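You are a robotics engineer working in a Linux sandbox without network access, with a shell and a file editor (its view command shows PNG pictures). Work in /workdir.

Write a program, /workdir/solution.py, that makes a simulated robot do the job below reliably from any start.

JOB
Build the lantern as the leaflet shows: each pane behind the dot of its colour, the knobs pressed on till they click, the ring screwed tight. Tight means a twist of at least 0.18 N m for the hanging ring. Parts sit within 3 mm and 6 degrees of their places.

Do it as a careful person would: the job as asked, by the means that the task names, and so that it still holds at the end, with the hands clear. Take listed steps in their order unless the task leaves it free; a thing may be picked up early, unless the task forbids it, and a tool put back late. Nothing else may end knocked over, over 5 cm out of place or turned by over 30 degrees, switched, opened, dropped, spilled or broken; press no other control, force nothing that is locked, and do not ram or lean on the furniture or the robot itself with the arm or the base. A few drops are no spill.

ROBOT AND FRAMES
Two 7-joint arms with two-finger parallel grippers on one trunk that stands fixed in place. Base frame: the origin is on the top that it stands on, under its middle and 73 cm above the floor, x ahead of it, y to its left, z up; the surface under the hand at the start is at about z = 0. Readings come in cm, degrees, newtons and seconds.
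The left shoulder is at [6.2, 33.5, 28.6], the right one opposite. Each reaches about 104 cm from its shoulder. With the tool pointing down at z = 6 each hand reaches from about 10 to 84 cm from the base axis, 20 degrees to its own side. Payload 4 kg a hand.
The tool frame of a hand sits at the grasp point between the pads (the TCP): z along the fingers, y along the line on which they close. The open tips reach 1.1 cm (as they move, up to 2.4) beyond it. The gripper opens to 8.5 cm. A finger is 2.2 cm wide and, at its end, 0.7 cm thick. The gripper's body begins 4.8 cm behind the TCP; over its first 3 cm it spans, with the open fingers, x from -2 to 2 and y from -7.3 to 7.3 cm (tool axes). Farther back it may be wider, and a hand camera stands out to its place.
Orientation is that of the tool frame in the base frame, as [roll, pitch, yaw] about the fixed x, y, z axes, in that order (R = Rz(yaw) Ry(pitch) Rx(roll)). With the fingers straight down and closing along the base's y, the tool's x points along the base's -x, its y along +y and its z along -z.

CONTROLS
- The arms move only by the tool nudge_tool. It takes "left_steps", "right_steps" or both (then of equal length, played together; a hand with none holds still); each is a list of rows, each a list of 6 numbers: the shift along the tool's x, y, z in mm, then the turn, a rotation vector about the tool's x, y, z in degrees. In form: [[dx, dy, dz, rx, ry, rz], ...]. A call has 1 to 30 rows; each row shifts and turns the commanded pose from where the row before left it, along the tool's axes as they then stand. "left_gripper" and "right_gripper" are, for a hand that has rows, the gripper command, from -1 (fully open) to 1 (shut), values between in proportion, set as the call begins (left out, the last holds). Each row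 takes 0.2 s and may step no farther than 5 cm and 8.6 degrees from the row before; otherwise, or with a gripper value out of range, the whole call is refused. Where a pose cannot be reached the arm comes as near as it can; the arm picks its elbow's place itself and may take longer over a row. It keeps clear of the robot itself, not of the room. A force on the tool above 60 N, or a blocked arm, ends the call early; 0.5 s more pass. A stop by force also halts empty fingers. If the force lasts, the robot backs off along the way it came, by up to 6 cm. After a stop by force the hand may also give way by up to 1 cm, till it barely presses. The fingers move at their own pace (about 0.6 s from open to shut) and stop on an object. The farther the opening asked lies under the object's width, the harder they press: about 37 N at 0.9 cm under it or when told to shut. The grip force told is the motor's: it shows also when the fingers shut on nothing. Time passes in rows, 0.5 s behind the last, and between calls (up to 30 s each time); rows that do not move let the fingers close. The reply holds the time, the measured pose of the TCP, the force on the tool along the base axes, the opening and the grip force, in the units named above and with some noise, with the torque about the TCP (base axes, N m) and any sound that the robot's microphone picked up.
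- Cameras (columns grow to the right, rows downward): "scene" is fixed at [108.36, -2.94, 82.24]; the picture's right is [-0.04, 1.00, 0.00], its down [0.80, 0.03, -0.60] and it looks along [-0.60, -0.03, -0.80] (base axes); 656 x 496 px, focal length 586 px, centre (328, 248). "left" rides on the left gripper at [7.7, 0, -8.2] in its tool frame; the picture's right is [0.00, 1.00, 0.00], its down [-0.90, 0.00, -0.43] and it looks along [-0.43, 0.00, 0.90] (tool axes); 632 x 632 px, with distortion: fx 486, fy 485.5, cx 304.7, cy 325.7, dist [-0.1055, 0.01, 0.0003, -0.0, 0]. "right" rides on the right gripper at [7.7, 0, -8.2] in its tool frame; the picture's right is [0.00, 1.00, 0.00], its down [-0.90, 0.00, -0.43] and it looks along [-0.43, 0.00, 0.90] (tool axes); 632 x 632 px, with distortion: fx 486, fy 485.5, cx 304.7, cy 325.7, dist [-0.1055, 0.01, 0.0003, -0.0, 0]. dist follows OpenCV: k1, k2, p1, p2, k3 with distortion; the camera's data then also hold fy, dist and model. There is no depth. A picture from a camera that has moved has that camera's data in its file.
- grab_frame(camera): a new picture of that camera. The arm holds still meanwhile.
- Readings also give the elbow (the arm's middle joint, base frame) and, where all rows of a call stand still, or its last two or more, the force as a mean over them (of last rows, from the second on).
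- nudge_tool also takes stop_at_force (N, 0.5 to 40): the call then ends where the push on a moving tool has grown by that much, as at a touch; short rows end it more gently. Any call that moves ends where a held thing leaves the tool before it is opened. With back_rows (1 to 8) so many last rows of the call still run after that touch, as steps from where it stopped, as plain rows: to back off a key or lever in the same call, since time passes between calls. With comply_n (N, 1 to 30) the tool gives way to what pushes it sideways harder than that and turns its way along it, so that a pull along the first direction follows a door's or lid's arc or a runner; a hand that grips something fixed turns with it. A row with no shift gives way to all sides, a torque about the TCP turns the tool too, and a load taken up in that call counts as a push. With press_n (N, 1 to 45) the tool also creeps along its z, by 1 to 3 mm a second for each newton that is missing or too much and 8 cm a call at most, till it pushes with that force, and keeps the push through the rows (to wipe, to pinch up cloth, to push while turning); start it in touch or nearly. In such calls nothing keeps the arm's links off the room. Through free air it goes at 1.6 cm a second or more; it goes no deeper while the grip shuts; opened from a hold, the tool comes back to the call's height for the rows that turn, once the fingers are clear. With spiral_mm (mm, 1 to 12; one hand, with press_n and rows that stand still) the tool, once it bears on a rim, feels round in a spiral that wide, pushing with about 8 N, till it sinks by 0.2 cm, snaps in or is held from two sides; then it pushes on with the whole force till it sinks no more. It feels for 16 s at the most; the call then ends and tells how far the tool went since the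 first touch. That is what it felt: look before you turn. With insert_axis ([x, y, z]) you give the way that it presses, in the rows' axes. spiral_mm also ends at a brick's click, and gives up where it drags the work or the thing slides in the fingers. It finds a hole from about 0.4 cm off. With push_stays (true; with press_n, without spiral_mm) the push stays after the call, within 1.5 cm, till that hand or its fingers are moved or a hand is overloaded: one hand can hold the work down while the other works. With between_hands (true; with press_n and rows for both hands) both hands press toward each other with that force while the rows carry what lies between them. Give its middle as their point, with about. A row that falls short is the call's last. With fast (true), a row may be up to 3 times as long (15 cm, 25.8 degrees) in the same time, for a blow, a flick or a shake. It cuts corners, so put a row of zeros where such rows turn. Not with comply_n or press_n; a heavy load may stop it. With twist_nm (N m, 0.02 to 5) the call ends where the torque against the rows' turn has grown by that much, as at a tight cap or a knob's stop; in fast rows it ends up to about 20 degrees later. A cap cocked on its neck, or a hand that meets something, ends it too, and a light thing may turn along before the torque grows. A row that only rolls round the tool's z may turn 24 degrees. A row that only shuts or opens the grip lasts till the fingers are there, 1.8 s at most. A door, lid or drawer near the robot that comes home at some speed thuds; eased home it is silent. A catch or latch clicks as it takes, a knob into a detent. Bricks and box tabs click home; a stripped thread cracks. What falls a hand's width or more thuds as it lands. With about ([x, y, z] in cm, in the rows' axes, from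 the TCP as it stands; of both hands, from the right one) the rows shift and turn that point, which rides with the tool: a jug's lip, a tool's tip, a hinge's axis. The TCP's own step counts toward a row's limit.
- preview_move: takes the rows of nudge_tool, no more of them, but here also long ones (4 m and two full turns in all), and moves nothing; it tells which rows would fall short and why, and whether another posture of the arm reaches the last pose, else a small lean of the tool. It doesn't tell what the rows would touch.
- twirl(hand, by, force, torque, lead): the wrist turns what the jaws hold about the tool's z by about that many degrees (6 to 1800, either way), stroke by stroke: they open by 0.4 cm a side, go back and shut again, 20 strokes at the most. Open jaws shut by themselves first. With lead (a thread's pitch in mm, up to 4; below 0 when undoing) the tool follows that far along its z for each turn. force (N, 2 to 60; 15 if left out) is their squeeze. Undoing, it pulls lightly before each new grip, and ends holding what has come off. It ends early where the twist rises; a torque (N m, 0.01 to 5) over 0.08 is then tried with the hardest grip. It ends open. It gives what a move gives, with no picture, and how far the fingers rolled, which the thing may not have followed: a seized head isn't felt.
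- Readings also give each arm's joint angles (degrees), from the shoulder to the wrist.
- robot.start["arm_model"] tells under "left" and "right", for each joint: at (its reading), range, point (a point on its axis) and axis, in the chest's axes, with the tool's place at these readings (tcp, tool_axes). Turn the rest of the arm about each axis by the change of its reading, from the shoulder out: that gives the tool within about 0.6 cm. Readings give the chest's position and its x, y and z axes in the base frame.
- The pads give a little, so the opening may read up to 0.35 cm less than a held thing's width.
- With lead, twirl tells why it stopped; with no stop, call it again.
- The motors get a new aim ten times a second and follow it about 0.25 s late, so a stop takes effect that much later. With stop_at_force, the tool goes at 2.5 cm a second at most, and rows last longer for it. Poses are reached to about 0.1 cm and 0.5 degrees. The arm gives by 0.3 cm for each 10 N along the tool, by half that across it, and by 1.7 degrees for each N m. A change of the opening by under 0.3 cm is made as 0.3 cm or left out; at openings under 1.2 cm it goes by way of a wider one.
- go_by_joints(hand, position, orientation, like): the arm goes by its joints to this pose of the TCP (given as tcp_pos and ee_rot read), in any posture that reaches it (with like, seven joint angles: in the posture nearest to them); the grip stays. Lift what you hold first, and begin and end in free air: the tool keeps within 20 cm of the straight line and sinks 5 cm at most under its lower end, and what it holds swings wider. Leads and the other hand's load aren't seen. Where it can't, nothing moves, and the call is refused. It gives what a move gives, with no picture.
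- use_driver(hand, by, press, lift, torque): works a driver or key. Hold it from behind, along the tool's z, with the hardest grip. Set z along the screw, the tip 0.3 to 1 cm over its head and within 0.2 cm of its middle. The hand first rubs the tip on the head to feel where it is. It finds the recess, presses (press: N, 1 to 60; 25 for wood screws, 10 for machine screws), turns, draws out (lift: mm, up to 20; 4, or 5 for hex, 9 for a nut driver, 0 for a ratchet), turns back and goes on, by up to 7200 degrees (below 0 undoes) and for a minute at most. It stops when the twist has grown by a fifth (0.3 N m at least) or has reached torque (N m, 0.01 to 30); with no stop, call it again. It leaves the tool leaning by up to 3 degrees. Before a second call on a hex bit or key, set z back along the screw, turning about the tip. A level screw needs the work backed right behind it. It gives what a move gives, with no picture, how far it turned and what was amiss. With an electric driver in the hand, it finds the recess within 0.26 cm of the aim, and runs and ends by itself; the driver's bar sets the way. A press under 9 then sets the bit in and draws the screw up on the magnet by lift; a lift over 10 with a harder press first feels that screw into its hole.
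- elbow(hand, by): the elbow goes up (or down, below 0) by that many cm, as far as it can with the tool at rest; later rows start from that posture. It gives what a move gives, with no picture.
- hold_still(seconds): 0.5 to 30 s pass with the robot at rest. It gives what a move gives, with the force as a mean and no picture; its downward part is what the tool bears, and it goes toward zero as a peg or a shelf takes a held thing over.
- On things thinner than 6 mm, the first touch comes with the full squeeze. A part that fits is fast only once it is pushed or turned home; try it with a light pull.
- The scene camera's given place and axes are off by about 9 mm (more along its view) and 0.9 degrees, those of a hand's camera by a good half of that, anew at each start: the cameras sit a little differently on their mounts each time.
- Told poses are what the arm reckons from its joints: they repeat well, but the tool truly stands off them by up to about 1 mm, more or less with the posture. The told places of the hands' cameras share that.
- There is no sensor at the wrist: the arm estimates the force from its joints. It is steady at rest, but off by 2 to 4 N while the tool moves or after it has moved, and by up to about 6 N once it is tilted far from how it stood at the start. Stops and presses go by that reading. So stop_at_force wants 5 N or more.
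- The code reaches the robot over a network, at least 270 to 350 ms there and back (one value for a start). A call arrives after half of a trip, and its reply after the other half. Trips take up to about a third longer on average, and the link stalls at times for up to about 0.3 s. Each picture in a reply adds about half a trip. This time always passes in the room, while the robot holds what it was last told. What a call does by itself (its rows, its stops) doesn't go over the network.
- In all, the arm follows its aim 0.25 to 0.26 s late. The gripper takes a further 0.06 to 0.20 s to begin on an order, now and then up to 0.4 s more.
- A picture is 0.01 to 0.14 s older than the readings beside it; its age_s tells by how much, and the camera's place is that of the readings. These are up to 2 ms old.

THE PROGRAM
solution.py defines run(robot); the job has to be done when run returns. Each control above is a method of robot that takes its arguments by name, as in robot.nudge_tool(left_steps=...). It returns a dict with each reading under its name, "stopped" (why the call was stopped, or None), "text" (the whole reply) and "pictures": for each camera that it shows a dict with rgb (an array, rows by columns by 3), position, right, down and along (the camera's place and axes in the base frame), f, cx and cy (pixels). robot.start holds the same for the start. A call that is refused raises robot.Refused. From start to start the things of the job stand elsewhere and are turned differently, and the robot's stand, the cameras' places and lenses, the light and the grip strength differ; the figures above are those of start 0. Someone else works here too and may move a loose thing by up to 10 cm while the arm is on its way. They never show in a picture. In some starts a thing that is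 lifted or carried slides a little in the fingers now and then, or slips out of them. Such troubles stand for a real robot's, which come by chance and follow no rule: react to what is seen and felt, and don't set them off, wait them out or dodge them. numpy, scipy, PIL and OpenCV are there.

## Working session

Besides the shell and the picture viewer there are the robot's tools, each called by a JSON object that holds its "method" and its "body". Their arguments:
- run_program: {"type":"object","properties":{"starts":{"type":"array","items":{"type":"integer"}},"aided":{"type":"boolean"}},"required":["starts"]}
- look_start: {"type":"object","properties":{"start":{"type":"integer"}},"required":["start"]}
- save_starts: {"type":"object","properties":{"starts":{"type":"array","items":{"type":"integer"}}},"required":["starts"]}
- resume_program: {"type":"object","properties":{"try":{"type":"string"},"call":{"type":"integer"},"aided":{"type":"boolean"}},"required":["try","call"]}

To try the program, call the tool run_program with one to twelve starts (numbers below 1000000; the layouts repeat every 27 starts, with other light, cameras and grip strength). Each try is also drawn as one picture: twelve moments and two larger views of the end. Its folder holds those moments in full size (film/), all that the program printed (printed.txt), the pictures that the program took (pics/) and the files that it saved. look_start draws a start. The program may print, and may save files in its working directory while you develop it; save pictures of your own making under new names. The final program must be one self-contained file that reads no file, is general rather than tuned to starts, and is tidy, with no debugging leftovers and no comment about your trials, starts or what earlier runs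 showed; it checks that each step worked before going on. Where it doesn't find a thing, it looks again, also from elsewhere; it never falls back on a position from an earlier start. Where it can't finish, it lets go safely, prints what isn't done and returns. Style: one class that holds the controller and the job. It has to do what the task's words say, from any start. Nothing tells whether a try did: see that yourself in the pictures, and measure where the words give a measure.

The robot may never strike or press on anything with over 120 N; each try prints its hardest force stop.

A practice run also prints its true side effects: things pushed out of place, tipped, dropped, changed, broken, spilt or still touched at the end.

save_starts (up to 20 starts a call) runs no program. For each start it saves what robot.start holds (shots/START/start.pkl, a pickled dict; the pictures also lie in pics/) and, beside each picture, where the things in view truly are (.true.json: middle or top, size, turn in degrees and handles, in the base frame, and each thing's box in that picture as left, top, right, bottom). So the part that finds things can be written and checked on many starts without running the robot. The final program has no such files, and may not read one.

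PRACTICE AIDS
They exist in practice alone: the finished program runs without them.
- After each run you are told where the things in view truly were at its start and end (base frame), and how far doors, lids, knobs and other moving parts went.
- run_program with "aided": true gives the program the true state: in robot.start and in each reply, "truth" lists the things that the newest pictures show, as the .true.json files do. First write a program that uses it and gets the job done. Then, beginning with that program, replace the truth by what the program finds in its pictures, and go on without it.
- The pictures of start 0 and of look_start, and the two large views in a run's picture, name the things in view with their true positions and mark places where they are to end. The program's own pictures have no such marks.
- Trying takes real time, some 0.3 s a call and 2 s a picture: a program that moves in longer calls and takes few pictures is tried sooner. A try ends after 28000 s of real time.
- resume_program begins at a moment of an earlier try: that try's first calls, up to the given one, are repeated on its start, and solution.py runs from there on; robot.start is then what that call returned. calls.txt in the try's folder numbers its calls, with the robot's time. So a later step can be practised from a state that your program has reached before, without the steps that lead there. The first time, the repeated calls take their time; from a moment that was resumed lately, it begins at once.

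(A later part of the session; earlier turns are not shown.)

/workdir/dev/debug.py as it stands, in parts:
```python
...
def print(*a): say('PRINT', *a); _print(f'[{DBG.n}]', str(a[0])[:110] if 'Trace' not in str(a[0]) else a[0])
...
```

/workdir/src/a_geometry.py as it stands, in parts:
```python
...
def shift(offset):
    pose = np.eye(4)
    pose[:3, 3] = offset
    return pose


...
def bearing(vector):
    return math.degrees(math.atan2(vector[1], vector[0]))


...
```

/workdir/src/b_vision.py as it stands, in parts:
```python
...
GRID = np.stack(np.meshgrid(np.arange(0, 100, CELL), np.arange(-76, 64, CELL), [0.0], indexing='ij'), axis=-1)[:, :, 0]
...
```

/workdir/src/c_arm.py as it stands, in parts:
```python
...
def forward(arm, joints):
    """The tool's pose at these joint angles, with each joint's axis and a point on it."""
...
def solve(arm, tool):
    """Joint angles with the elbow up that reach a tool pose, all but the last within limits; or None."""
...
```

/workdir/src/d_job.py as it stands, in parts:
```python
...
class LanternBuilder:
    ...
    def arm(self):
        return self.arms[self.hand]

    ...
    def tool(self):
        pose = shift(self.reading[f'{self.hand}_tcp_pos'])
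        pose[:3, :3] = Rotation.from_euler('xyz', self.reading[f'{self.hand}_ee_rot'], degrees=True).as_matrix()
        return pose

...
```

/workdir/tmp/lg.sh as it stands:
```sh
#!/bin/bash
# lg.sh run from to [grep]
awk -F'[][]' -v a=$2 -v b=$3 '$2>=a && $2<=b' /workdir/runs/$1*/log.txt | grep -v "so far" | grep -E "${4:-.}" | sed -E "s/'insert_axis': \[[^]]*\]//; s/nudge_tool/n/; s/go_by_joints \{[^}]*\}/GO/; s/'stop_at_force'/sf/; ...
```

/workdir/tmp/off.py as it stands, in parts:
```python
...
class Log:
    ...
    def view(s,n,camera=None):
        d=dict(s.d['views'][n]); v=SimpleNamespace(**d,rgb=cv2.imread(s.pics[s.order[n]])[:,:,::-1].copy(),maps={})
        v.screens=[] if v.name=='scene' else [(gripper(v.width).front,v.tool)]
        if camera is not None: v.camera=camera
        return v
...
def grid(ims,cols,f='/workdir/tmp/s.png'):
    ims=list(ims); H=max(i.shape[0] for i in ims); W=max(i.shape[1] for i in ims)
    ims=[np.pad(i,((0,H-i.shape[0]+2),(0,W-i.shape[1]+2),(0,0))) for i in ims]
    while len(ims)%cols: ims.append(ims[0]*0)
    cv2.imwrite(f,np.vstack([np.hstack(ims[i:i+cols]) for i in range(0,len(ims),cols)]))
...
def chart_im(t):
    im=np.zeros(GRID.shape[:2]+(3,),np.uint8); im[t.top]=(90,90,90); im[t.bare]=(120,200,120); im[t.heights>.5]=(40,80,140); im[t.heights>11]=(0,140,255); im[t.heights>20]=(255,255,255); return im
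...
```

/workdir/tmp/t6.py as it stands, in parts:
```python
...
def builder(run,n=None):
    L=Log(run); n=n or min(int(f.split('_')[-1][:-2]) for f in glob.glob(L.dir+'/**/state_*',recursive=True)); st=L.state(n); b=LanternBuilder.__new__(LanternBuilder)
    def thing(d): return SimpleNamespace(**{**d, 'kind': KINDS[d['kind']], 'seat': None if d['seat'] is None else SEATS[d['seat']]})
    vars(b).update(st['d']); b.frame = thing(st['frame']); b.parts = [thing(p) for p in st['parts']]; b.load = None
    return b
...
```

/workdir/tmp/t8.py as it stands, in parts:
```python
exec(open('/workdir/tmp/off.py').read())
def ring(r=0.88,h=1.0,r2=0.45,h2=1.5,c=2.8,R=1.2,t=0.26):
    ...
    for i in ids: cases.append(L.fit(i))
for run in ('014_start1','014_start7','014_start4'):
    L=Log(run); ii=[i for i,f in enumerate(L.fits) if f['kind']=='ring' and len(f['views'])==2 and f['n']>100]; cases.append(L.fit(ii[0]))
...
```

View /workdir/tmp/s.png

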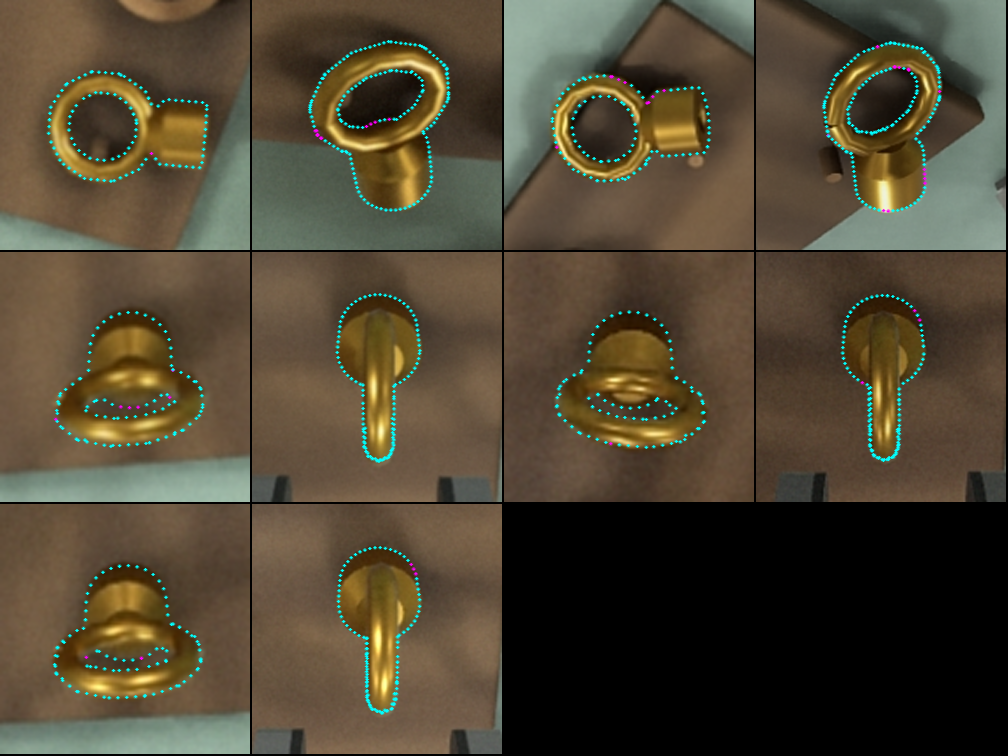

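```bash
cd /workdir && cat > tmp/t9.py <<'EOF'
exec(open('/workdir/tmp/off.py').read())
L=Log('014_start7'); ns=[n for n in L.d['views'] if n>295]; print(ns)
ims=[]
for n in ns[:15]:
    v=L.view(n); im=cv2.resize(v.rgb[:,:,::-1],(240,240)); cv2.putText(im,f'{n} yaw {bearing(v.tool[:3,0]):.0f}',(3,14),0,.5,(0,0,255),1); ims.append(im)
grid(ims,5)
EOF
python tmp/t9.py; tmp/lg.sh 014_start1 0 107 "spot knob|fit.*knob|PRINT"; echo;  tmp/lg.sh 014_start0 0 368 "spot knob|PRINT"; tmp/lg.sh 014_start0 305 312 fit; echo; tmp/lg.sh 014_start7 0 87 "spot knob"
```

```text
[299, 302, 317, 325, 333, 341, 349, 357, 365, 373, 381, 388, 392, 396]
[61] = spot knob True (74.93 -12.82 1.55 tilt 90.0 yaw -81.0 ax -171) q 0.75 
[61] = spot knob True (80.62 -16.42 0.80 tilt 0.0 yaw -1.8 ax 67) q 0.72 
[61] = spot knob True (72.32 -9.15 0.80 tilt 0.0 yaw 14.2 ax 105) q 0.62 
[61] = spot knob True (68.15 -5.56 0.81 tilt 0.0 yaw 7.6 ax 28) q 0.58 
[90] fit#286 knob v[90] q 0.00 d [0. 0. 0.] [0. 0. 0.] -> (74.93 -12.82 1.55 tilt 90.0 yaw -81.0 ax -171)
[90] fit#287 knob v[90] q 0.00 d [0. 0. 0.] [0. 0. 0.] -> (74.93 -12.82 1.55 tilt 90.0 yaw -81.0 ax -171)
[90] PRINT knob: it is not where it was seen before
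[106] = spot knob True (74.91 -12.95 1.54 tilt 90.0 yaw -85.6 ax -176) q 0.91 
[59] = spot knob True (59.96 -42.76 1.54 tilt 90.0 yaw 22.5 ax -68) q 0.92 
[59] = spot knob True (59.50 -29.12 0.79 tilt 0.0 yaw 18.4 ax 60) q 0.90 
[59] = spot knob True (59.44 -40.12 0.80 tilt 0.0 yaw -5.1 ax -1) q 0.84 
[59] = spot knob True (59.49 -34.63 0.80 tilt 0.0 yaw -15.4 ax -175) q 0.84 
[88] fit#283 knob v[88] q 0.82 d [0.05 0.07 0. ] [-0. -0. 1.6] -> (60.01 -42.69 1.54 tilt 90.0 yaw 24.1 ax -66)
[88] fit#284 knob v[88] q 0.82 d [0. 0. 0.] [-0. -0. 0.] -> (60.02 -42.69 1.55 tilt 90.0 yaw 24.1 ax -66)
[93] fit#285 knob v[88 93] q 0.91 d [-0.08 0.01 -0.13] [-0.7 -1.7 -0.8] -> (59.94 -42.68 1.42 tilt 88.6 yaw 23.4 ax -67)
[93] fit#286 knob v[88 93] q 0.90 d [ 0.03 -0.05 -0.03] [0. 0. 0.] -> (59.97 -42.74 1.52 tilt 90.0 yaw 23.4 ax -67)
[100] fit#287 knob v[100] q 0.66 d [-0. 0.04 -0. ] [-0. -0. 0.] -> (54.13 -12.46 27.29 tilt 0.1 yaw -176.8 ax 76)
[100] fit#288 knob v[100] q 0.67 d [-0.08 0. 0.09] [-0. 0.4 0. ] -> (54.13 -12.40 27.19 tilt 0.3 yaw -176.8 ax -76)
[103] fit#290 knob v[103] q 0.52 d [-0. 0. -0.] [-0. -0. -0.] -> (53.94 -10.71 16.28 tilt 0.1 yaw -176.8 ax 80)
[103] fit#291 knob v[103] q 0.62 d [-0.11 -0. 0.07] [ 0. 0.5 -0. ] -> (53.94 -10.67 16.16 tilt 0.4 yaw -176.8 ax -84)

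[63] = spot knob True (74.78 -12.50 1.55 tilt 90.0 yaw -177.8 ax 92) q 0.91 
[63] = spot knob True (69.64 -6.65 0.80 tilt 0.0 yaw -6.8 ax -144) q 0.86 
[63] = spot knob True (81.33 -18.36 0.80 tilt 0.0 yaw 4.9 ax 132) q 0.84 
[63] = spot knob True (77.43 -14.46 0.80 tilt 0.0 yaw 1.7 ax 142) q 0.83 
[103] PRINT knob: a move was refused: it found no way there; nothing moved
[103] PRINT let_go there is no room to put it down
[106] PRINT knob: it is not where it was seen before
[122] = spot knob False (69.02 -14.20 25.81 tilt 86.0 yaw -177.4 ax 93) q 0.92 
[158] = spot knob False (69.02 -14.20 25.81 tilt 86.0 yaw -177.4 ax 93) q 0.14 
[158] PRINT knob: it is nowhere to be seen
[174] = spot knob False (69.02 -14.20 25.81 tilt 86.0 yaw -177.4 ax 93) q 0.14 
[210] = spot knob False (69.02 -14.20 25.81 tilt 86.0 yaw -177.4 ax 93) q 0.15 
[210] PRINT knob: it is nowhere to be seen
[227] PRINT knob: the fingers missed it
[235] PRINT knob: it is not where it was seen before
[249] = spot knob True (73.61 -14.37 0.79 tilt 0.0 yaw -17.7 ax 101) q 0.84 
[268] PRINT knob: a move was refused: it found no way there; nothing moved
[312] PRINT knob: it is not where it was seen before
[326] = spot knob False (77.43 -14.46 0.80 tilt 0.0 yaw 1.7 ax 142) q 0.00 
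[362] = spot knob True (77.46 -14.58 0.80 tilt 0.0 yaw 0.1 ax -170) q 0.81 
[367] PRINT knob: it is not where it was seen before
[306] fit#346 roof v[306] q 0.72 d [0.07 0.04 0.13] [0. 0.3 0.2] -> (43.10 -3.68 13.93 tilt 0.3 yaw 134.3 ax -6)
[306] fit#347 knob v[306] q 0.55 d [-0.08 -0.04 -0.02] [ 0.6 -3. -0.3] -> (35.00 -3.56 14.25 tilt 2.9 yaw 83.8 ax -167)
[312] fit#348 knob v[312] q 0.00 d [0. 0. 0.] [0. 0. 0.] -> (77.43 -14.46 0.80 tilt 0.0 yaw 1.7 ax 142)
[312] fit#349 knob v[312] q 0.00 d [0. 0. 0.] [0. 0. 0.] -> (77.43 -14.46 0.80 tilt 0.0 yaw 1.7 ax 0)

[63] = spot knob True (76.64 -11.06 1.55 tilt 90.0 yaw 13.4 ax -77) q 0.93 
[63] = spot knob True (73.81 -9.90 0.81 tilt 0.0 yaw -2.2 ax -21) q 0.90 
[63] = spot knob True (81.67 -17.62 0.81 tilt 0.0 yaw -3.6 ax 68) q 0.87 
[63] = spot knob True (69.88 -6.05 0.81 tilt 0.0 yaw 8.2 ax 43) q 0.87 
```

View /workdir/tmp/s.png

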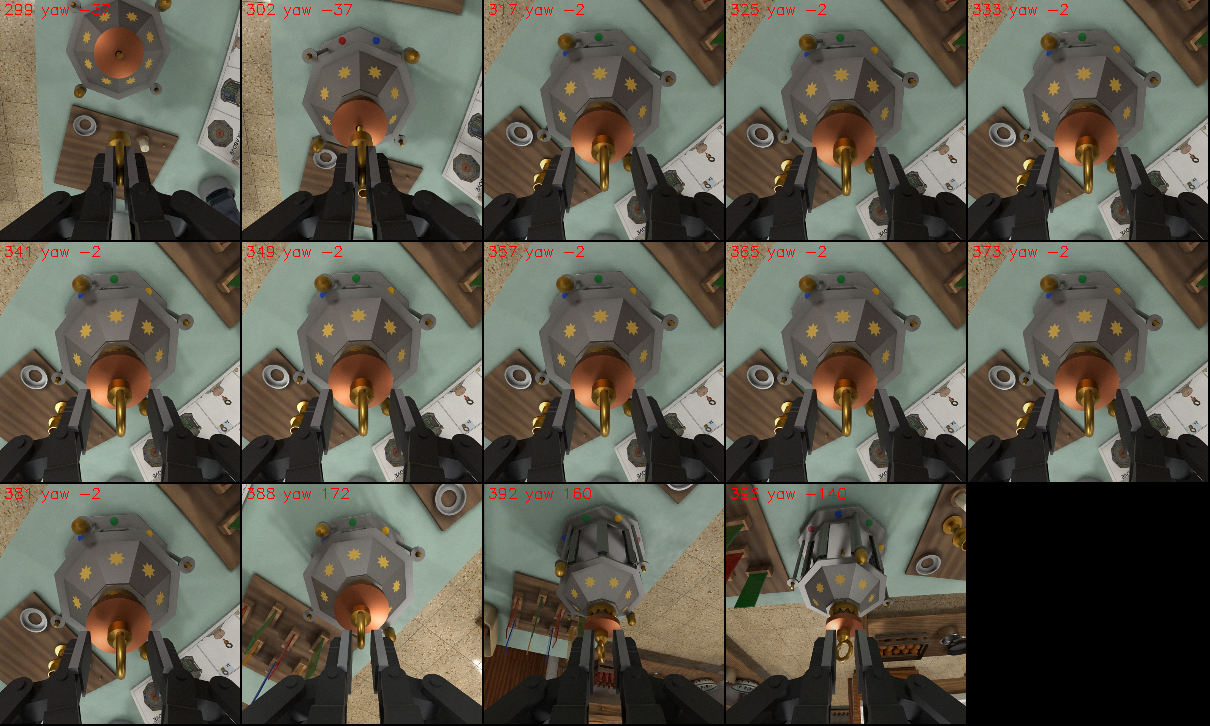

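```bash
cd /workdir && for a in "014_start7 303 316" "014_start0 612 626"; do W=135 tmp/lg.sh $a "nudge|slide_on|hold_still"; echo; done; tmp/lg.sh 014_start0 600 640 "slide_on ring"; cat > tmp/t10.py <<'EOF'
exec(open('/workdir/tmp/t6.py').read().split("if __name__")[0])
b=builder('014_start0',479); arm=b.arms['right']
print('shoulder',arm.shoulder, arm.points.round(1))
def P(p,r):
    T=shift(p); T[:3,:3]=Rotation.from_euler('xyz',r,degrees=True).as_matrix(); return T
for T in (P([79.02,-14.7,15.02],[179.7,-44.9,-59.9]),P([79.1,-14.41,7.81],[-179.6,-44.9,-60.3]),P([80.1,-16.23,5.52],[-179.6,-45.2,-60.1])):
    j=solve(arm,T); _,ax,pts=forward(arm,j); el=pts[3]+ax[3]*((arm.shoulder-pts[3])@ax[3]); wr=T[:3,3]-31*T[:3,2]
    seg=np.linspace(arm.shoulder,el,12); H=b.table.heights; pts3=np.dstack([GRID[...,:2],H])[H>2]
    d=np.linalg.norm(pts3[None]-seg[:,None],axis=-1); i,k=np.unravel_index(d.argmin(),d.shape)
    print(j.round(0),'elbow',el.round(1),'wrist',wr.round(1),'min dist',d.min().round(1),seg[i].round(1),pts3[k].round(1))
im=chart_im(b.table); im[b.table.heights>2]=(np.clip(b.table.heights[b.table.heights>2]*9,0,255)[:,None]*np.ones(3)).astype(np.uint8); grid([cv2.resize(im,None,fx=2,fy=2,interpolation=0),cv2.imread(sorted(glob.glob('/workdir/runs/014_start0/film/*.png'))[8])],2)
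EOF
python tmp/t10.py; ls runs/014_start0/film
```

```text
[303] n {sf: 10} t 807.1 [51.15 -0.62 27.29] [-179.9 0.0 -37.0] F [0.7 1.7 0.1] T [0.12 0.12 0.15] w 0.55 
[304] n {sf: 7.0} t 809.4 [51.2 -0.66 26.41] [-180.0 0.1 -37.0] F [1.1 1.5 1.5] T [0.19 0.25 0.19] w 0.55 stopped in row 7 (left hand):
[304] = slide_on ring short [ 0.03 -0.05 0.44] 
[305] n {} t 810.7 [51.18 -0.61 26.42] [-180.0 0.1 -37.1] F [1.0 1.9 -1.6] T [0.19 0.24 0.13] w 0.55 
[306] n {} t 812.5 [51.2 -0.62 26.46] [-180.0 -0.1 -17.7] F [1.0 2.0 -2.9] T [0.07 0.14 -0.19] w 0.55 
[307] n {} t 816.6 [51.2 -0.64 26.45] [179.8 0.1 72.7] F [0.9 1.7 -3.9] T [-0.06 0.04 -0.15] w 0.55 
[308] n {} t 818.7 [51.18 -0.65 26.49] [180.0 0.3 100.2] F [1.0 1.8 -0.3] T [-0.08 0.16 0.12] w 0.55 
[309] n {'press_n': 6 } t 820.6 [51.2 -0.66 26.45] [179.9 0.3 100.2] F [0.1 1.9 6.2] T [0.05 0.22 0.11] w 0.55 
[310] n {'press_n': 6  'twist_nm': 0.3} t 826.0 [51.14 -0.63 26.39] [179.7 0.0 10.5] F [-0.1 1.4 6.3] T [0.1 0.21 0.22] w 0.55 
[311] n {'press_n': 6  'twist_nm': 0.3} t 830.7 [51.17 -0.6 26.37] [180.0 0.0 -79.4] F [-0.8 1.4 5.2] T [0.11 0.08 0.14] w 0.55 
[312] n {'press_n': 6  'twist_nm': 0.3} t 835.0 [51.2 -0.61 26.36] [-179.8 0.2 -169.6] F [0.2 1.5 5.8] T [0.17 0.29 0.18] w 0.55 
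[313] n {'press_n': 6  'twist_nm': 0.3} t 836.8 [51.2 -0.61 26.36] [-179.8 0.1 178.5] F [0.9 1.5 6.4] T [0.15 0.14 0.1] w 0.55 
[314] n {'left_gripper': 0.05} t 839.0 [51.2 -0.61 26.36] [-179.8 0.1 178.5] F [2.1 1.2 0.5] T [0.11 0.23 0.06] w 4.02 
[315] n {} t 843.1 [51.19 -0.65 25.89] [179.9 -0.2 -91.8] F [1.4 1.4 -0.9] T [-0.02 0.29 0.14] w 4.02 
[316] n {} t 847.2 [51.15 -0.62 25.9] [179.9 -0.1 -1.8] F [0.9 1.3 0.2] T [0.03 0.27 0.06] w 4.02 

[613] n {sf: 10} t 1651.7 [43.04 -3.84 29.01] [179.9 -0.1 133.9] F [0.2 -0.1 -0.7] T [0.15 -0.09 0.23] w 0.55 
[614] n {sf: 10} t 1653.2 [42.97 -3.82 27.93] [180.0 -0.1 133.9] F [0.7 -0.3 -0.4] T [0.15 0.09 0.25] w 0.55 
[616] n {sf: 10} t 1655.2 [43.05 -3.89 27.37] [179.9 -0.1 133.9] F [-0.5 -0.9 0.6] T [0.09 -0.1 0.26] w 0.55 
[617] n {sf: 7.0} t 1657.5 [42.98 -3.85 26.52] [180.0 0.3 133.9] F [-1.2 -0.9 0.9] T [-0.05 -0.33 0.21] w 0.55 stopped in row 7 (right 
[617] = slide_on ring short [-0.05 0.03 0.48] 
[618] n {} t 1658.8 [43.09 -3.84 26.56] [-180.0 0.0 133.8] F [-1.0 -0.7 -2.1] T [0.02 -0.14 0.16] w 0.55 
[619] n {} t 1660.7 [43.06 -3.88 26.57] [179.9 -0.2 153.3] F [0.9 -1.2 -1.5] T [0.07 -0.1 -0.21] w 0.55 
[620] n {} t 1662.6 [43.02 -3.87 26.61] [180.0 -0.2 175.3] F [-1.5 -0.3 -0.9] T [0.02 -0.34 0.04] w 0.55 
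[621] n {'press_n': 6 } t 1664.5 [43.04 -3.83 26.52] [180.0 0.1 175.2] F [-1.8 -1.9 4.9] T [0.11 -0.22 0.08] w 0.55 
[622] n {'press_n': 6  'twist_nm': 0.3} t 1669.5 [43.12 -3.78 26.47] [-179.9 -0.1 85.5] F [-0.7 -0.1 5.6] T [0.08 -0.32 0.11] w 0.55 
[623] n {'press_n': 6  'twist_nm': 0.3} t 1673.8 [43.16 -3.88 26.46] [-179.7 0.0 -4.3] F [-1.1 0.3 6.0] T [-0.26 -0.28 0.13] w 0.55 
[624] n {'press_n': 6  'twist_nm': 0.3} t 1678.1 [43.07 -3.9 26.43] [-180.0 -0.1 -94.5] F [-0.2 -1.1 6.3] T [0.05 -0.01 0.04] w 0.55 
[625] n {'press_n': 6  'twist_nm': 0.3} t 1680.3 [43.05 -3.89 26.43] [179.9 -0.1 -112.4] F [-2.0 -1.7 5.4] T [0.11 -0.03 0.21] w 0.55 
[626] n {'right_gripper': 0.05} t 1682.7 [43.05 -3.9 26.43] [-180.0 -0.1 -112.5] F [-0.5 -1.3 -0.6] T [0.18 -0.1 0.18] w 4.0 

[617] = slide_on ring short [-0.05 0.03 0.48] 
shoulder [  5.99 -33.    28.57] [[  6.  -33.   15.7]
 [  5.7 -33.4  28.6]
 [ 10.7 -37.8  48.6]
 [ 15.8 -41.1  68.7]
 [ 32.1 -28.2  67.6]
 [ 40.6 -21.8  67. ]
 [ 40.5 -21.8  50.2]]
00_0s.png
01_48s.png
02_87s.png
03_193s.png
04_277s.png
05_456s.png
06_637s.png
07_953s.png
08_1122s.png
09_1397s.png
10_1639s.png
11_1960s.pngTraceback (most recent call last):
  File "/workdir/tmp/t10.py", line 7, in <module>
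    j=solve(arm,T); _,ax,pts=forward(arm,j); el=pts[3]+ax[3]*((arm.shoulder-pts[3])@ax[3]); wr=T[:3,3]-31*T[:3,2]
                             ~~~~~~~^^^^^^^
  File "core", line 680, in forward
TypeError: 'NoneType' object is not iterable
```

View /workdir/tmp/s.png

```text
The path /workdir/tmp/s.png does not exist. Please provide a valid path.
```

```bash
cd /workdir && sed -i 's/^b=builder/LOWEST_JOINTS-=30; HIGHEST_JOINTS+=30\nb=builder/; s/j=solve(arm,T); /j=solve(arm,T); print(np.linalg.norm(wrist_from_shoulder(arm,T)));\n    if j is None: continue\n    /' tmp/t10.py && python tmp/t10.py | tail -6
```

```text
73.01588633234586
[ 31.  77.   0.  14.  45.  90. -91.] elbow [ 41.3 -12.   37.7] wrist [68.2  4.3 37. ] min dist 3.7 [  9.2 -31.1  29.4] [ 10. -30.  26.]
72.53220146368827
[ 31.  81.   0.  19.  45.  83. -98.] elbow [ 41.6 -11.6  35.2] wrist [68.1  4.5 29.8] min dist 3.4 [  9.2 -31.1  29.2] [ 10. -30.  26.]
72.40015296325154
[ 29.  82.   0.  20.  46.  80. -99.] elbow [ 42.3 -12.5  34.2] wrist [68.9  2.7 27.4] min dist 3.4 [  9.3 -31.1  29.1] [ 10.4 -30.4  26. ]
```

View /workdir/tmp/s.png

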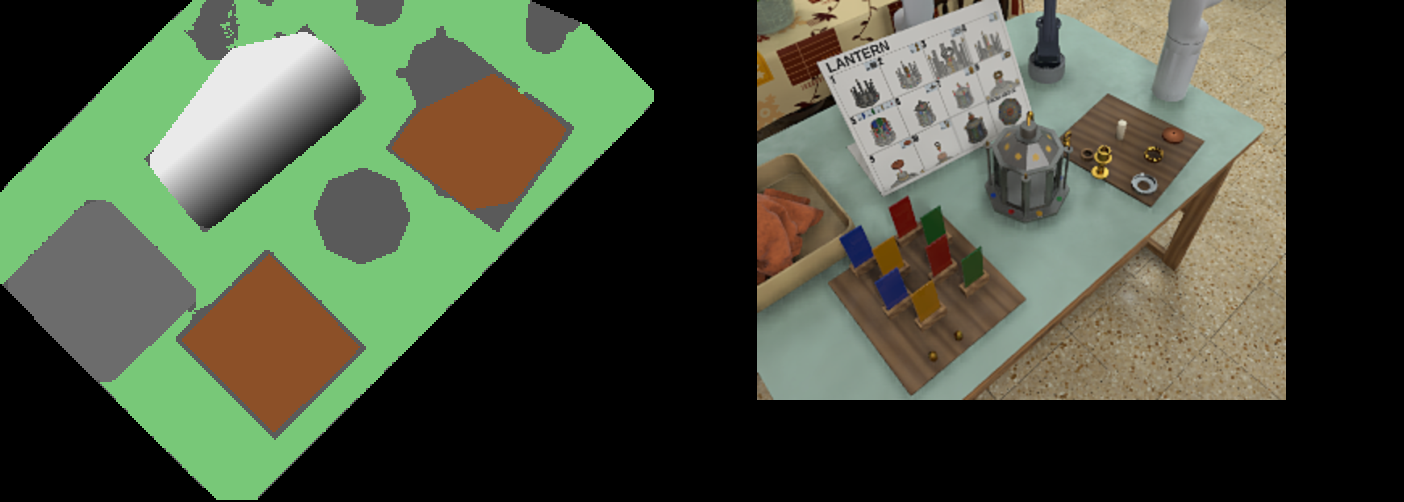

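```bash
cd /workdir && wc -l src/*.py dev/*.py && cat src/a_geometry.py
```

```text
  322 src/a_geometry.py
  334 src/b_vision.py
  101 src/c_arm.py
  664 src/d_job.py
   61 dev/base.py
   88 dev/debug.py
   12 dev/e1.py
   37 dev/e2.py
   37 dev/e3.py
   28 dev/e4.py
   22 dev/kin.py
   12 dev/mk.py
    2 dev/x1.py
   53 dev/x2.py
 1773 total
"""Builds the stained-glass lantern of the leaflet with a two-armed robot.

Every part is described by a few convex pieces. Their outlines are fitted to the pictures of the
hand cameras to find the part on the table, in the fingers and on its seat; the same pieces keep the
hands clear of the room. Lengths are in cm, angles in degrees, poses are 4 x 4 matrices.
"""
import functools
import itertools
import math
from types import SimpleNamespace

import cv2
import numpy as np
from scipy import ndimage
from scipy.spatial import ConvexHull
from scipy.spatial.transform import Rotation

X, Y, Z = np.eye(3)
HANDS = ('left', 'right')
OTHER = {'left': 'right', 'right': 'left'}


# ---------------------------------------------------------------- poses

def shift(offset):
    pose = np.eye(4)
    pose[:3, 3] = offset
    return pose


def turn(axis, degrees=1.0):
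    """Rotation by the vector axis * degrees."""
    pose = np.eye(4)
    pose[:3, :3] = cv2.Rodrigues(np.asarray(axis, float) * math.radians(degrees))[0]
    return pose


def pose_of(origin, y, z):
    """The pose at origin with this z axis and a y axis as near to y as can be."""
    z = unit(z)
    y = unit(y - z * (z @ y))
    pose = shift(origin)
    pose[:3, :3] = np.column_stack([np.cross(y, z), y, z])
    return pose


def moved(pose, offset, rotation=(0, 0, 0)):
    """The pose, shifted and turned about its own origin, both along the base axes."""
    result = turn(rotation) @ pose
    result[:3, 3] = pose[:3, 3] + offset
    return result


def inverse(pose):
    return np.linalg.inv(pose)


def carry(pose, points):
    return np.asarray(points, float) @ pose[:3, :3].T + pose[:3, 3]


def difference(start, goal):
    """Shift and rotation vector from one pose to another, along the base axes."""
    rotation = np.degrees(cv2.Rodrigues(goal[:3, :3] @ start[:3, :3].T)[0][:, 0])
    return goal[:3, 3] - start[:3, 3], rotation


def distance(a, b):
    return float(np.linalg.norm(a[:3, 3] - b[:3, 3]))


def unit(vector):
    return np.asarray(vector, float) / np.linalg.norm(vector)


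def heading(degrees):
    return np.array([math.cos(math.radians(degrees)), math.sin(math.radians(degrees)), 0.0])


def bearing(vector):
    return math.degrees(math.atan2(vector[1], vector[0]))


def angle(a, b):
    return math.degrees(math.acos(np.clip(unit(a) @ unit(b), -1, 1)))


def tilt(pose):
    return angle(pose[:3, 2], Z)


def levelled(pose, height):
    """The pose, set upright at this height."""
    return shift([*pose[:2, 3], height]) @ turn(Z, bearing(pose[:3, 0]))


def between(start, goal, share):
    offset, rotation = difference(start, goal)
    return moved(start, offset * share, rotation * share)


# ---------------------------------------------------------------- shapes

def circle(radius, height, sides=24):
    return np.array([radius * heading(360 * i / sides) + height * Z for i in range(sides)])


def lathe(*profile, sides=24):
    """A convex solid of revolution from (radius, height) pairs."""
    return np.vstack([circle(radius, height, sides) for radius, height in profile])


def box(xs, ys, zs):
    return np.array(list(itertools.product(xs, ys, zs)), float)


def around(points, count, first=0.0):
    """Copies of a piece, spread evenly round the z axis."""
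    return [carry(turn(Z, first + 360 * i / count), points) for i in range(count)]


def hoop(section, count):
    """Convex segments of a ring about z whose cross-section is given as (radius, height) pairs."""
    half = 180 / count
    stretch = 1 + math.radians(half) ** 2 / 3
    return around([r * stretch * heading(a) + h * Z for r, h in section for a in (-half, half)], count)


def solid(pieces):
    """The faces of convex pieces: rows of outward normal and offset, and each piece's first row."""
    faces = [np.unique(ConvexHull(piece).equations.round(4), axis=0) for piece in pieces]
    return np.vstack(faces), np.cumsum([0] + [len(f) for f in faces[:-1]])


def depth_outside(body, points):
    """About how far each point lies outside a solid; below zero within it."""
    faces, firsts = body
    return np.maximum.reduceat(points @ faces[:, :3].T + faces[:, 3], firsts, axis=1).min(axis=1)


def behind(body, eye, points):
    """Which points a solid hides from the eye."""
    faces, firsts = body
    start = faces[:, :3] @ eye + faces[:, 3]
    rate = (points - eye) @ faces[:, :3].T + 1e-9
    crossing = -start / rate
    enters = np.maximum.reduceat(np.where(rate < 0, crossing, 0), firsts, axis=1)
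    leaves = np.minimum.reduceat(np.where(rate > 0, crossing, 0.99), firsts, axis=1)
    return (enters < np.minimum(leaves, 0.99)).any(axis=1)


def skin(pieces, spacing=0.9):
    """Points that cover the surface of convex pieces."""
    points = []
    for piece in pieces:
        for a, b, c in piece[ConvexHull(piece).simplices]:
            n = math.ceil(max(np.linalg.norm([b - a, c - a, c - b], axis=1)) / spacing)
            i, j = np.nonzero(np.add.outer(np.arange(n + 1), np.arange(n + 1)) <= n)
            points.append(a + np.outer(i, b - a) / n + np.outer(j, c - a) / n)
    points = np.vstack(points)
    return points[np.unique(np.round(points / (0.6 * spacing)), axis=0, return_index=True)[1]]


def shape(bulk, spacing=0.9):
    """Something that hides and obstructs, made of convex pieces."""
    return SimpleNamespace(bulk=bulk, corners=np.vstack(bulk), body=solid(bulk), skin=skin(bulk, spacing))


def model(name, looks, bulk, core, rests, opaque=False, holder=None, **details):
    """A kind of thing.

    looks: (material, convex piece) pairs whose outline is looked for; bulk: its coarse shape, which
    hides some of that outline if opaque; core: (material, point) pairs that a search tests; rests:
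    the poses it may lie in; holder: the shape of what it may stand in.
    """
    ends = np.cumsum([0] + [len(piece) for _, piece in looks])
    return SimpleNamespace(
        name=name, points=np.vstack([piece for _, piece in looks]), core=core, rests=rests, opaque=opaque,
        holder=holder,
        pieces=[(material, a, b) for (material, _), a, b in zip(looks, ends, ends[1:])],
        **vars(shape(bulk)), **details)


def made_of(material, pieces):
    return [(material, np.asarray(piece, float)) for piece in pieces]


def spun(pose, span, step):
    return [turn(Z, yaw) @ pose for yaw in np.arange(0, span, step)]


def on_side(height, slope=0.0):
    """Poses of a thing that lies on its side with its origin at this height."""
    return spun(shift(height * Z) @ turn(X, 90 + slope), 360, 20)


def along_axis(*heights):
    return [height * Z for height in heights]


def grip(height, closing, width, cover, lying=False, early=0.0):
    """A way to hold a part: where on its axis, along which of its axes (None: any way across), how
    wide it is there, how far the finger tips pass that point, whether it only serves for a part that
    lies, and how high over its seat the part has to be left to slide down by itself."""
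    return SimpleNamespace(height=height, closing=closing, width=width, cover=cover, lying=lying, early=early)


UPRIGHT = [np.eye(4)]
BOARD = 0.8
FLOOR, POST_TOP, COLLAR, PIN_TOP = 1.8, 12.6, 13.8, 15.2
PIN_CIRCLE, DOT_CIRCLE, GROOVE = 8.1, 7.7, 6.13
COLOURS = ('red', 'gold', 'green', 'blue')
PEG = lathe((0.38, FLOOR), (0.38, 3.3), (0.28, 3.4), sides=12)
PINS = (around(lathe((0.6, 13.4), (0.6, COLLAR), sides=12) + PIN_CIRCLE * X, 4, 45)
        + around(lathe((0.22, COLLAR), (0.22, 15.05), (0.14, PIN_TOP), sides=8) + PIN_CIRCLE * X, 4, 45))
DOTS = list(zip(COLOURS * 2, around(circle(0.63, FLOOR + 0.05, 16) + DOT_CIRCLE * X, 8, 22.5)))
FRAME = model(
    'frame', DOTS + made_of('gold', PINS + [PEG]),
    [lathe((9.4, 0), (9.4, FLOOR), sides=8)]
    + around(box((5.95, 7.05), (-0.8, 0.8), (FLOOR, POST_TOP)), 8)
    + around(lathe((0.35, FLOOR), (0.35, 13.4), (0.2, PIN_TOP), sides=4) + PIN_CIRCLE * X, 4, 45),
    [(colour, dot.mean(axis=0)) for colour, dot in DOTS] + made_of('gold', around([PIN_CIRCLE, 0, COLLAR], 4, 45)),
    spun(np.eye(4), 180, 3), opaque=True, symmetry=180)

CANDLESTICK = model(
    'candlestick',
    made_of('gold', [lathe((1.9, 0), (1.9, 0.4)), lathe((0.88, 0.4), (0.88, 1.8), (0.55, 2.6)),
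                     lathe((0.55, 2.6), (0.85, 3.45), (0.55, 4.3)), lathe((0.55, 4.3), (1.0, 4.8)),
                     lathe((1.9, 4.8), (1.9, 5.2)), lathe((1.33, 5.2), (1.33, 7.5))]),
    [lathe((1.9, 0), (1.9, 0.4), sides=8), lathe((0.85, 0.4), (0.85, 4.8), sides=6),
     lathe((1.9, 4.8), (1.9, 5.2), sides=8), lathe((1.33, 5.2), (1.33, 7.5), sides=8)],
    made_of('gold', [*along_axis(1, 2, 3.5, 5, 6, 7), *circle(1.3, 0.3, 6), *circle(1.3, 5, 6), *circle(0.8, 7, 6)]),
    UPRIGHT + on_side(1.9), symmetry=0,
    grips=[grip(6.85, None, 2.66, 1.2), grip(2.9, None, 1.75, 0.9)])

PAN = model(
    'drip pan', made_of('steel', hoop([(2.8, 1.1), (2.45, 1.1), (1.42, 0.25)], 20)),
    [lathe((2.8, 0), (2.8, 1.1), sides=10)], made_of('steel', circle(2.1, 0.7, 12)),
    UPRIGHT, symmetry=0, grips=[grip(0.65, None, 5.6, 0.45)])

CANDLE = model(
    'candle', made_of('wax', [lathe((1.0, 0), (1.0, 4.65))]),
    [lathe((1.0, 0), (1.0, 5.0), sides=8)],
    made_of('wax', [*circle(0.5, 1.4, 3), *circle(0.5, 2.5, 3), *circle(0.5, 3.5, 3), *circle(0.5, 4.5, 3)]),
    UPRIGHT + on_side(1.0), holder=shape([lathe((1.6, 0), (1.6, 1.3), sides=8)]), symmetry=0,
    grips=[grip(3.9, None, 2.0, 0.8), grip(2.5, None, 2.0, 0.8)])

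HOLDER = shape([box((-2.9, 2.9), (-1.0, 1.0), (0, 2.0))])
SHEET = box((-2.2, 2.2), (-0.15, 0.15), (0, 12))
PANES = {colour: model(
    f'{colour} pane'.replace('gold', 'yellow'), made_of(colour, [SHEET]), [SHEET],
    made_of(colour, box((-1.7, 0, 1.7), (0,), (3, 6, 9, 10.5, 11.6))),
    spun(np.eye(4), 180, 10) + on_side(0.15), holder=HOLDER, symmetry=180,
    grips=[grip(11.0, Y, 0.3, 0.8), grip(10.8, X, 4.4, 0.11, True, 4.5), grip(10.8, X, 4.4, 0.11, True, 6.5)])
    for colour in COLOURS}

STAR = [shift([4.39, 0, 1.7]) @ turn(Y, 42) @ turn(Z, 45 * i) for i in range(4)]
STARS = [piece for pose in STAR
         for piece in around(carry(pose, [0.85 * X, 0.41 * Y, -0.85 * X, -0.41 * Y]), 8, 22.5)]
STUD = lathe((0.29, 6.2), (0.29, 8.25), (0.2, 8.4), sides=12)
SHELL = [lathe((7.35, 0), (7.35, 0.3), sides=8), lathe((6.1, 0.3), (2.3, 3.4), sides=8),
         lathe((2.6, 3.4), (2.6, 3.8), sides=8)]
ROOF = model(
    'roof', made_of('gold', STARS + [STUD]) + made_of('steel', SHELL + [lathe((1.55, 3.8), (1.55, 6.2))] + around(
        lathe((0.9, 0), (0.9, 0.3), sides=16) + PIN_CIRCLE * X, 4, 45)),
    SHELL + [lathe((1.55, 3.8), (1.55, 6.2), sides=8), lathe((0.3, 6.2), (0.3, 8.4), sides=4)]
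    + around(lathe((0.9, 0), (0.9, 0.3), sides=6) + PIN_CIRCLE * X, 4, 45),
    made_of('gold', around([4.39, 0, 1.7], 8, 22.5) + along_axis(7.3))
    + made_of('steel', around([6.3, 0, 0.3], 8, 22.5) + around([8.6, 0, 0.3], 4, 45) + around([7.6, 0, 0.3], 4, 45)),
    spun(np.eye(4), 90, 5), opaque=True, symmetry=90, grips=[grip(5.2, None, 3.1, 1.0)])

KNOB = model(
    'knob', made_of('gold', [lathe((0.75, 0), (0.75, 1.2), (0.6, 1.6), (0.33, 1.95), (0.05, 2.15))]),
    [lathe((0.75, 0), (0.75, 1.3), (0.2, 2.1), sides=6)],
    made_of('gold', [*circle(0.5, 0.3, 4), *circle(0.5, 1.1, 4), *along_axis(1.8)]),
    UPRIGHT + on_side(0.75), symmetry=0,
    grips=[grip(0.95, None, 1.5, 0.55), grip(1.15, None, 1.5, 0.55), grip(1.07, Z, 2.15, 0.55, True)])

TOOTH = [[r, y, 1.0] for r in (1.75, 2.05) for y in (-0.42, 0.42)] + [[1.75, 0, 1.7], [2.05, 0, 1.7]]
CROWN = model(
    'crown', made_of('gold', hoop([(1.65, 0), (2.12, 0), (2.12, 1), (1.65, 1)], 16) + around(TOOTH, 12)),
    hoop([(1.65, 0), (2.0, 0), (2.0, 1.5), (1.65, 1.5)], 8), made_of('gold', circle(1.9, 0.8, 12)),
    spun(np.eye(4), 30, 10), symmetry=0, grips=[grip(0.65, None, 4.24, 0.45)])

HOOD = model(
    'smoke hood', made_of('copper', [lathe((2.6, 0), (2.6, 0.6), (0.35, 1.2))]),
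    [lathe((2.6, 0), (2.6, 0.6), (0.4, 1.2), sides=10)], made_of('copper', [*circle(2.1, 0.6, 8), *circle(1, 0.8, 4)]),
    UPRIGHT, symmetry=0, grips=[grip(0.4, None, 5.2, 0.28)])

LOOP = shift(3.05 * Z) @ turn(X, 90)
RING = model(
    'ring', made_of('gold', [lathe((0.9, 0), (0.9, 1.2), (0.5, 1.75))] + [
        carry(LOOP, piece) for piece in hoop([(1.2 + x, y) for x, y, _ in circle(0.24, 0, 8)], 12)]),
    [lathe((0.9, 0), (0.9, 1.2), (0.5, 1.75), sides=6), carry(LOOP, lathe((1.44, -0.22), (1.44, 0.22), sides=8))],
    made_of('gold', [*circle(0.5, 0.3, 4), *circle(0.5, 1.1, 4), *carry(LOOP, circle(1.2, 0, 10))]),
    spun(np.eye(4), 180, 20) + on_side(1.0, 10), symmetry=180,
    grips=[grip(3.3, Y, 0.48, 1.0), grip(3.05, X, 2.88, 0.25, True)])


def nearest_alike(kind, pose, reference):
    """Of the poses in which a thing looks the same, the one that is turned least from a reference."""
    spin = bearing(reference[:3, 0] @ pose[:3, :3])
    return pose @ turn(Z, kind.symmetry * round(spin / kind.symmetry) if kind.symmetry else spin)


def seat(step, kind, pose, host=None, depth=0.0, caught=0.0):
    """A place for a part: the leaflet's step, what goes there, its pose in the frame, onto what it
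    slides, from how high, and from which height on it can no longer fall off."""
    return SimpleNamespace(step=step, kind=kind, pose=pose, host=host, depth=depth, caught=caught)


SEATS = [
    seat(2, CANDLESTICK, shift(FLOOR * Z), FRAME, 1.6, 0.8),
    seat(3, PAN, shift((FLOOR + 5.25) * Z), CANDLESTICK, 2.25, 1.4),
    seat(4, CANDLE, shift((FLOOR + 6.0) * Z), CANDLESTICK, 1.5, 0.9),
    *[seat(5, PANES[colour], turn(Z, 22.5 + 45 * i) @ shift([GROOVE, 0, FLOOR]) @ turn(Z, 90), FRAME,
           POST_TOP - FLOOR, 7.0) for i, colour in enumerate(COLOURS * 2)],
    seat(6, ROOF, shift(COLLAR * Z), FRAME, PIN_TOP - COLLAR, 0.7),
    *[seat(7, KNOB, shift(PIN_CIRCLE * heading(45 + 90 * i) + (COLLAR + 0.3) * Z), FRAME, 1.1, 0.75) for i in range(4)],
    seat(8, CROWN, shift((COLLAR + 3.8) * Z), ROOF, 2.4, 1.4),
    seat(9, HOOD, shift((COLLAR + 6.2) * Z), ROOF, 2.2, 1.3),
    seat(10, RING, shift((COLLAR + 7.4) * Z), ROOF, 1.0, 1.3)]
```

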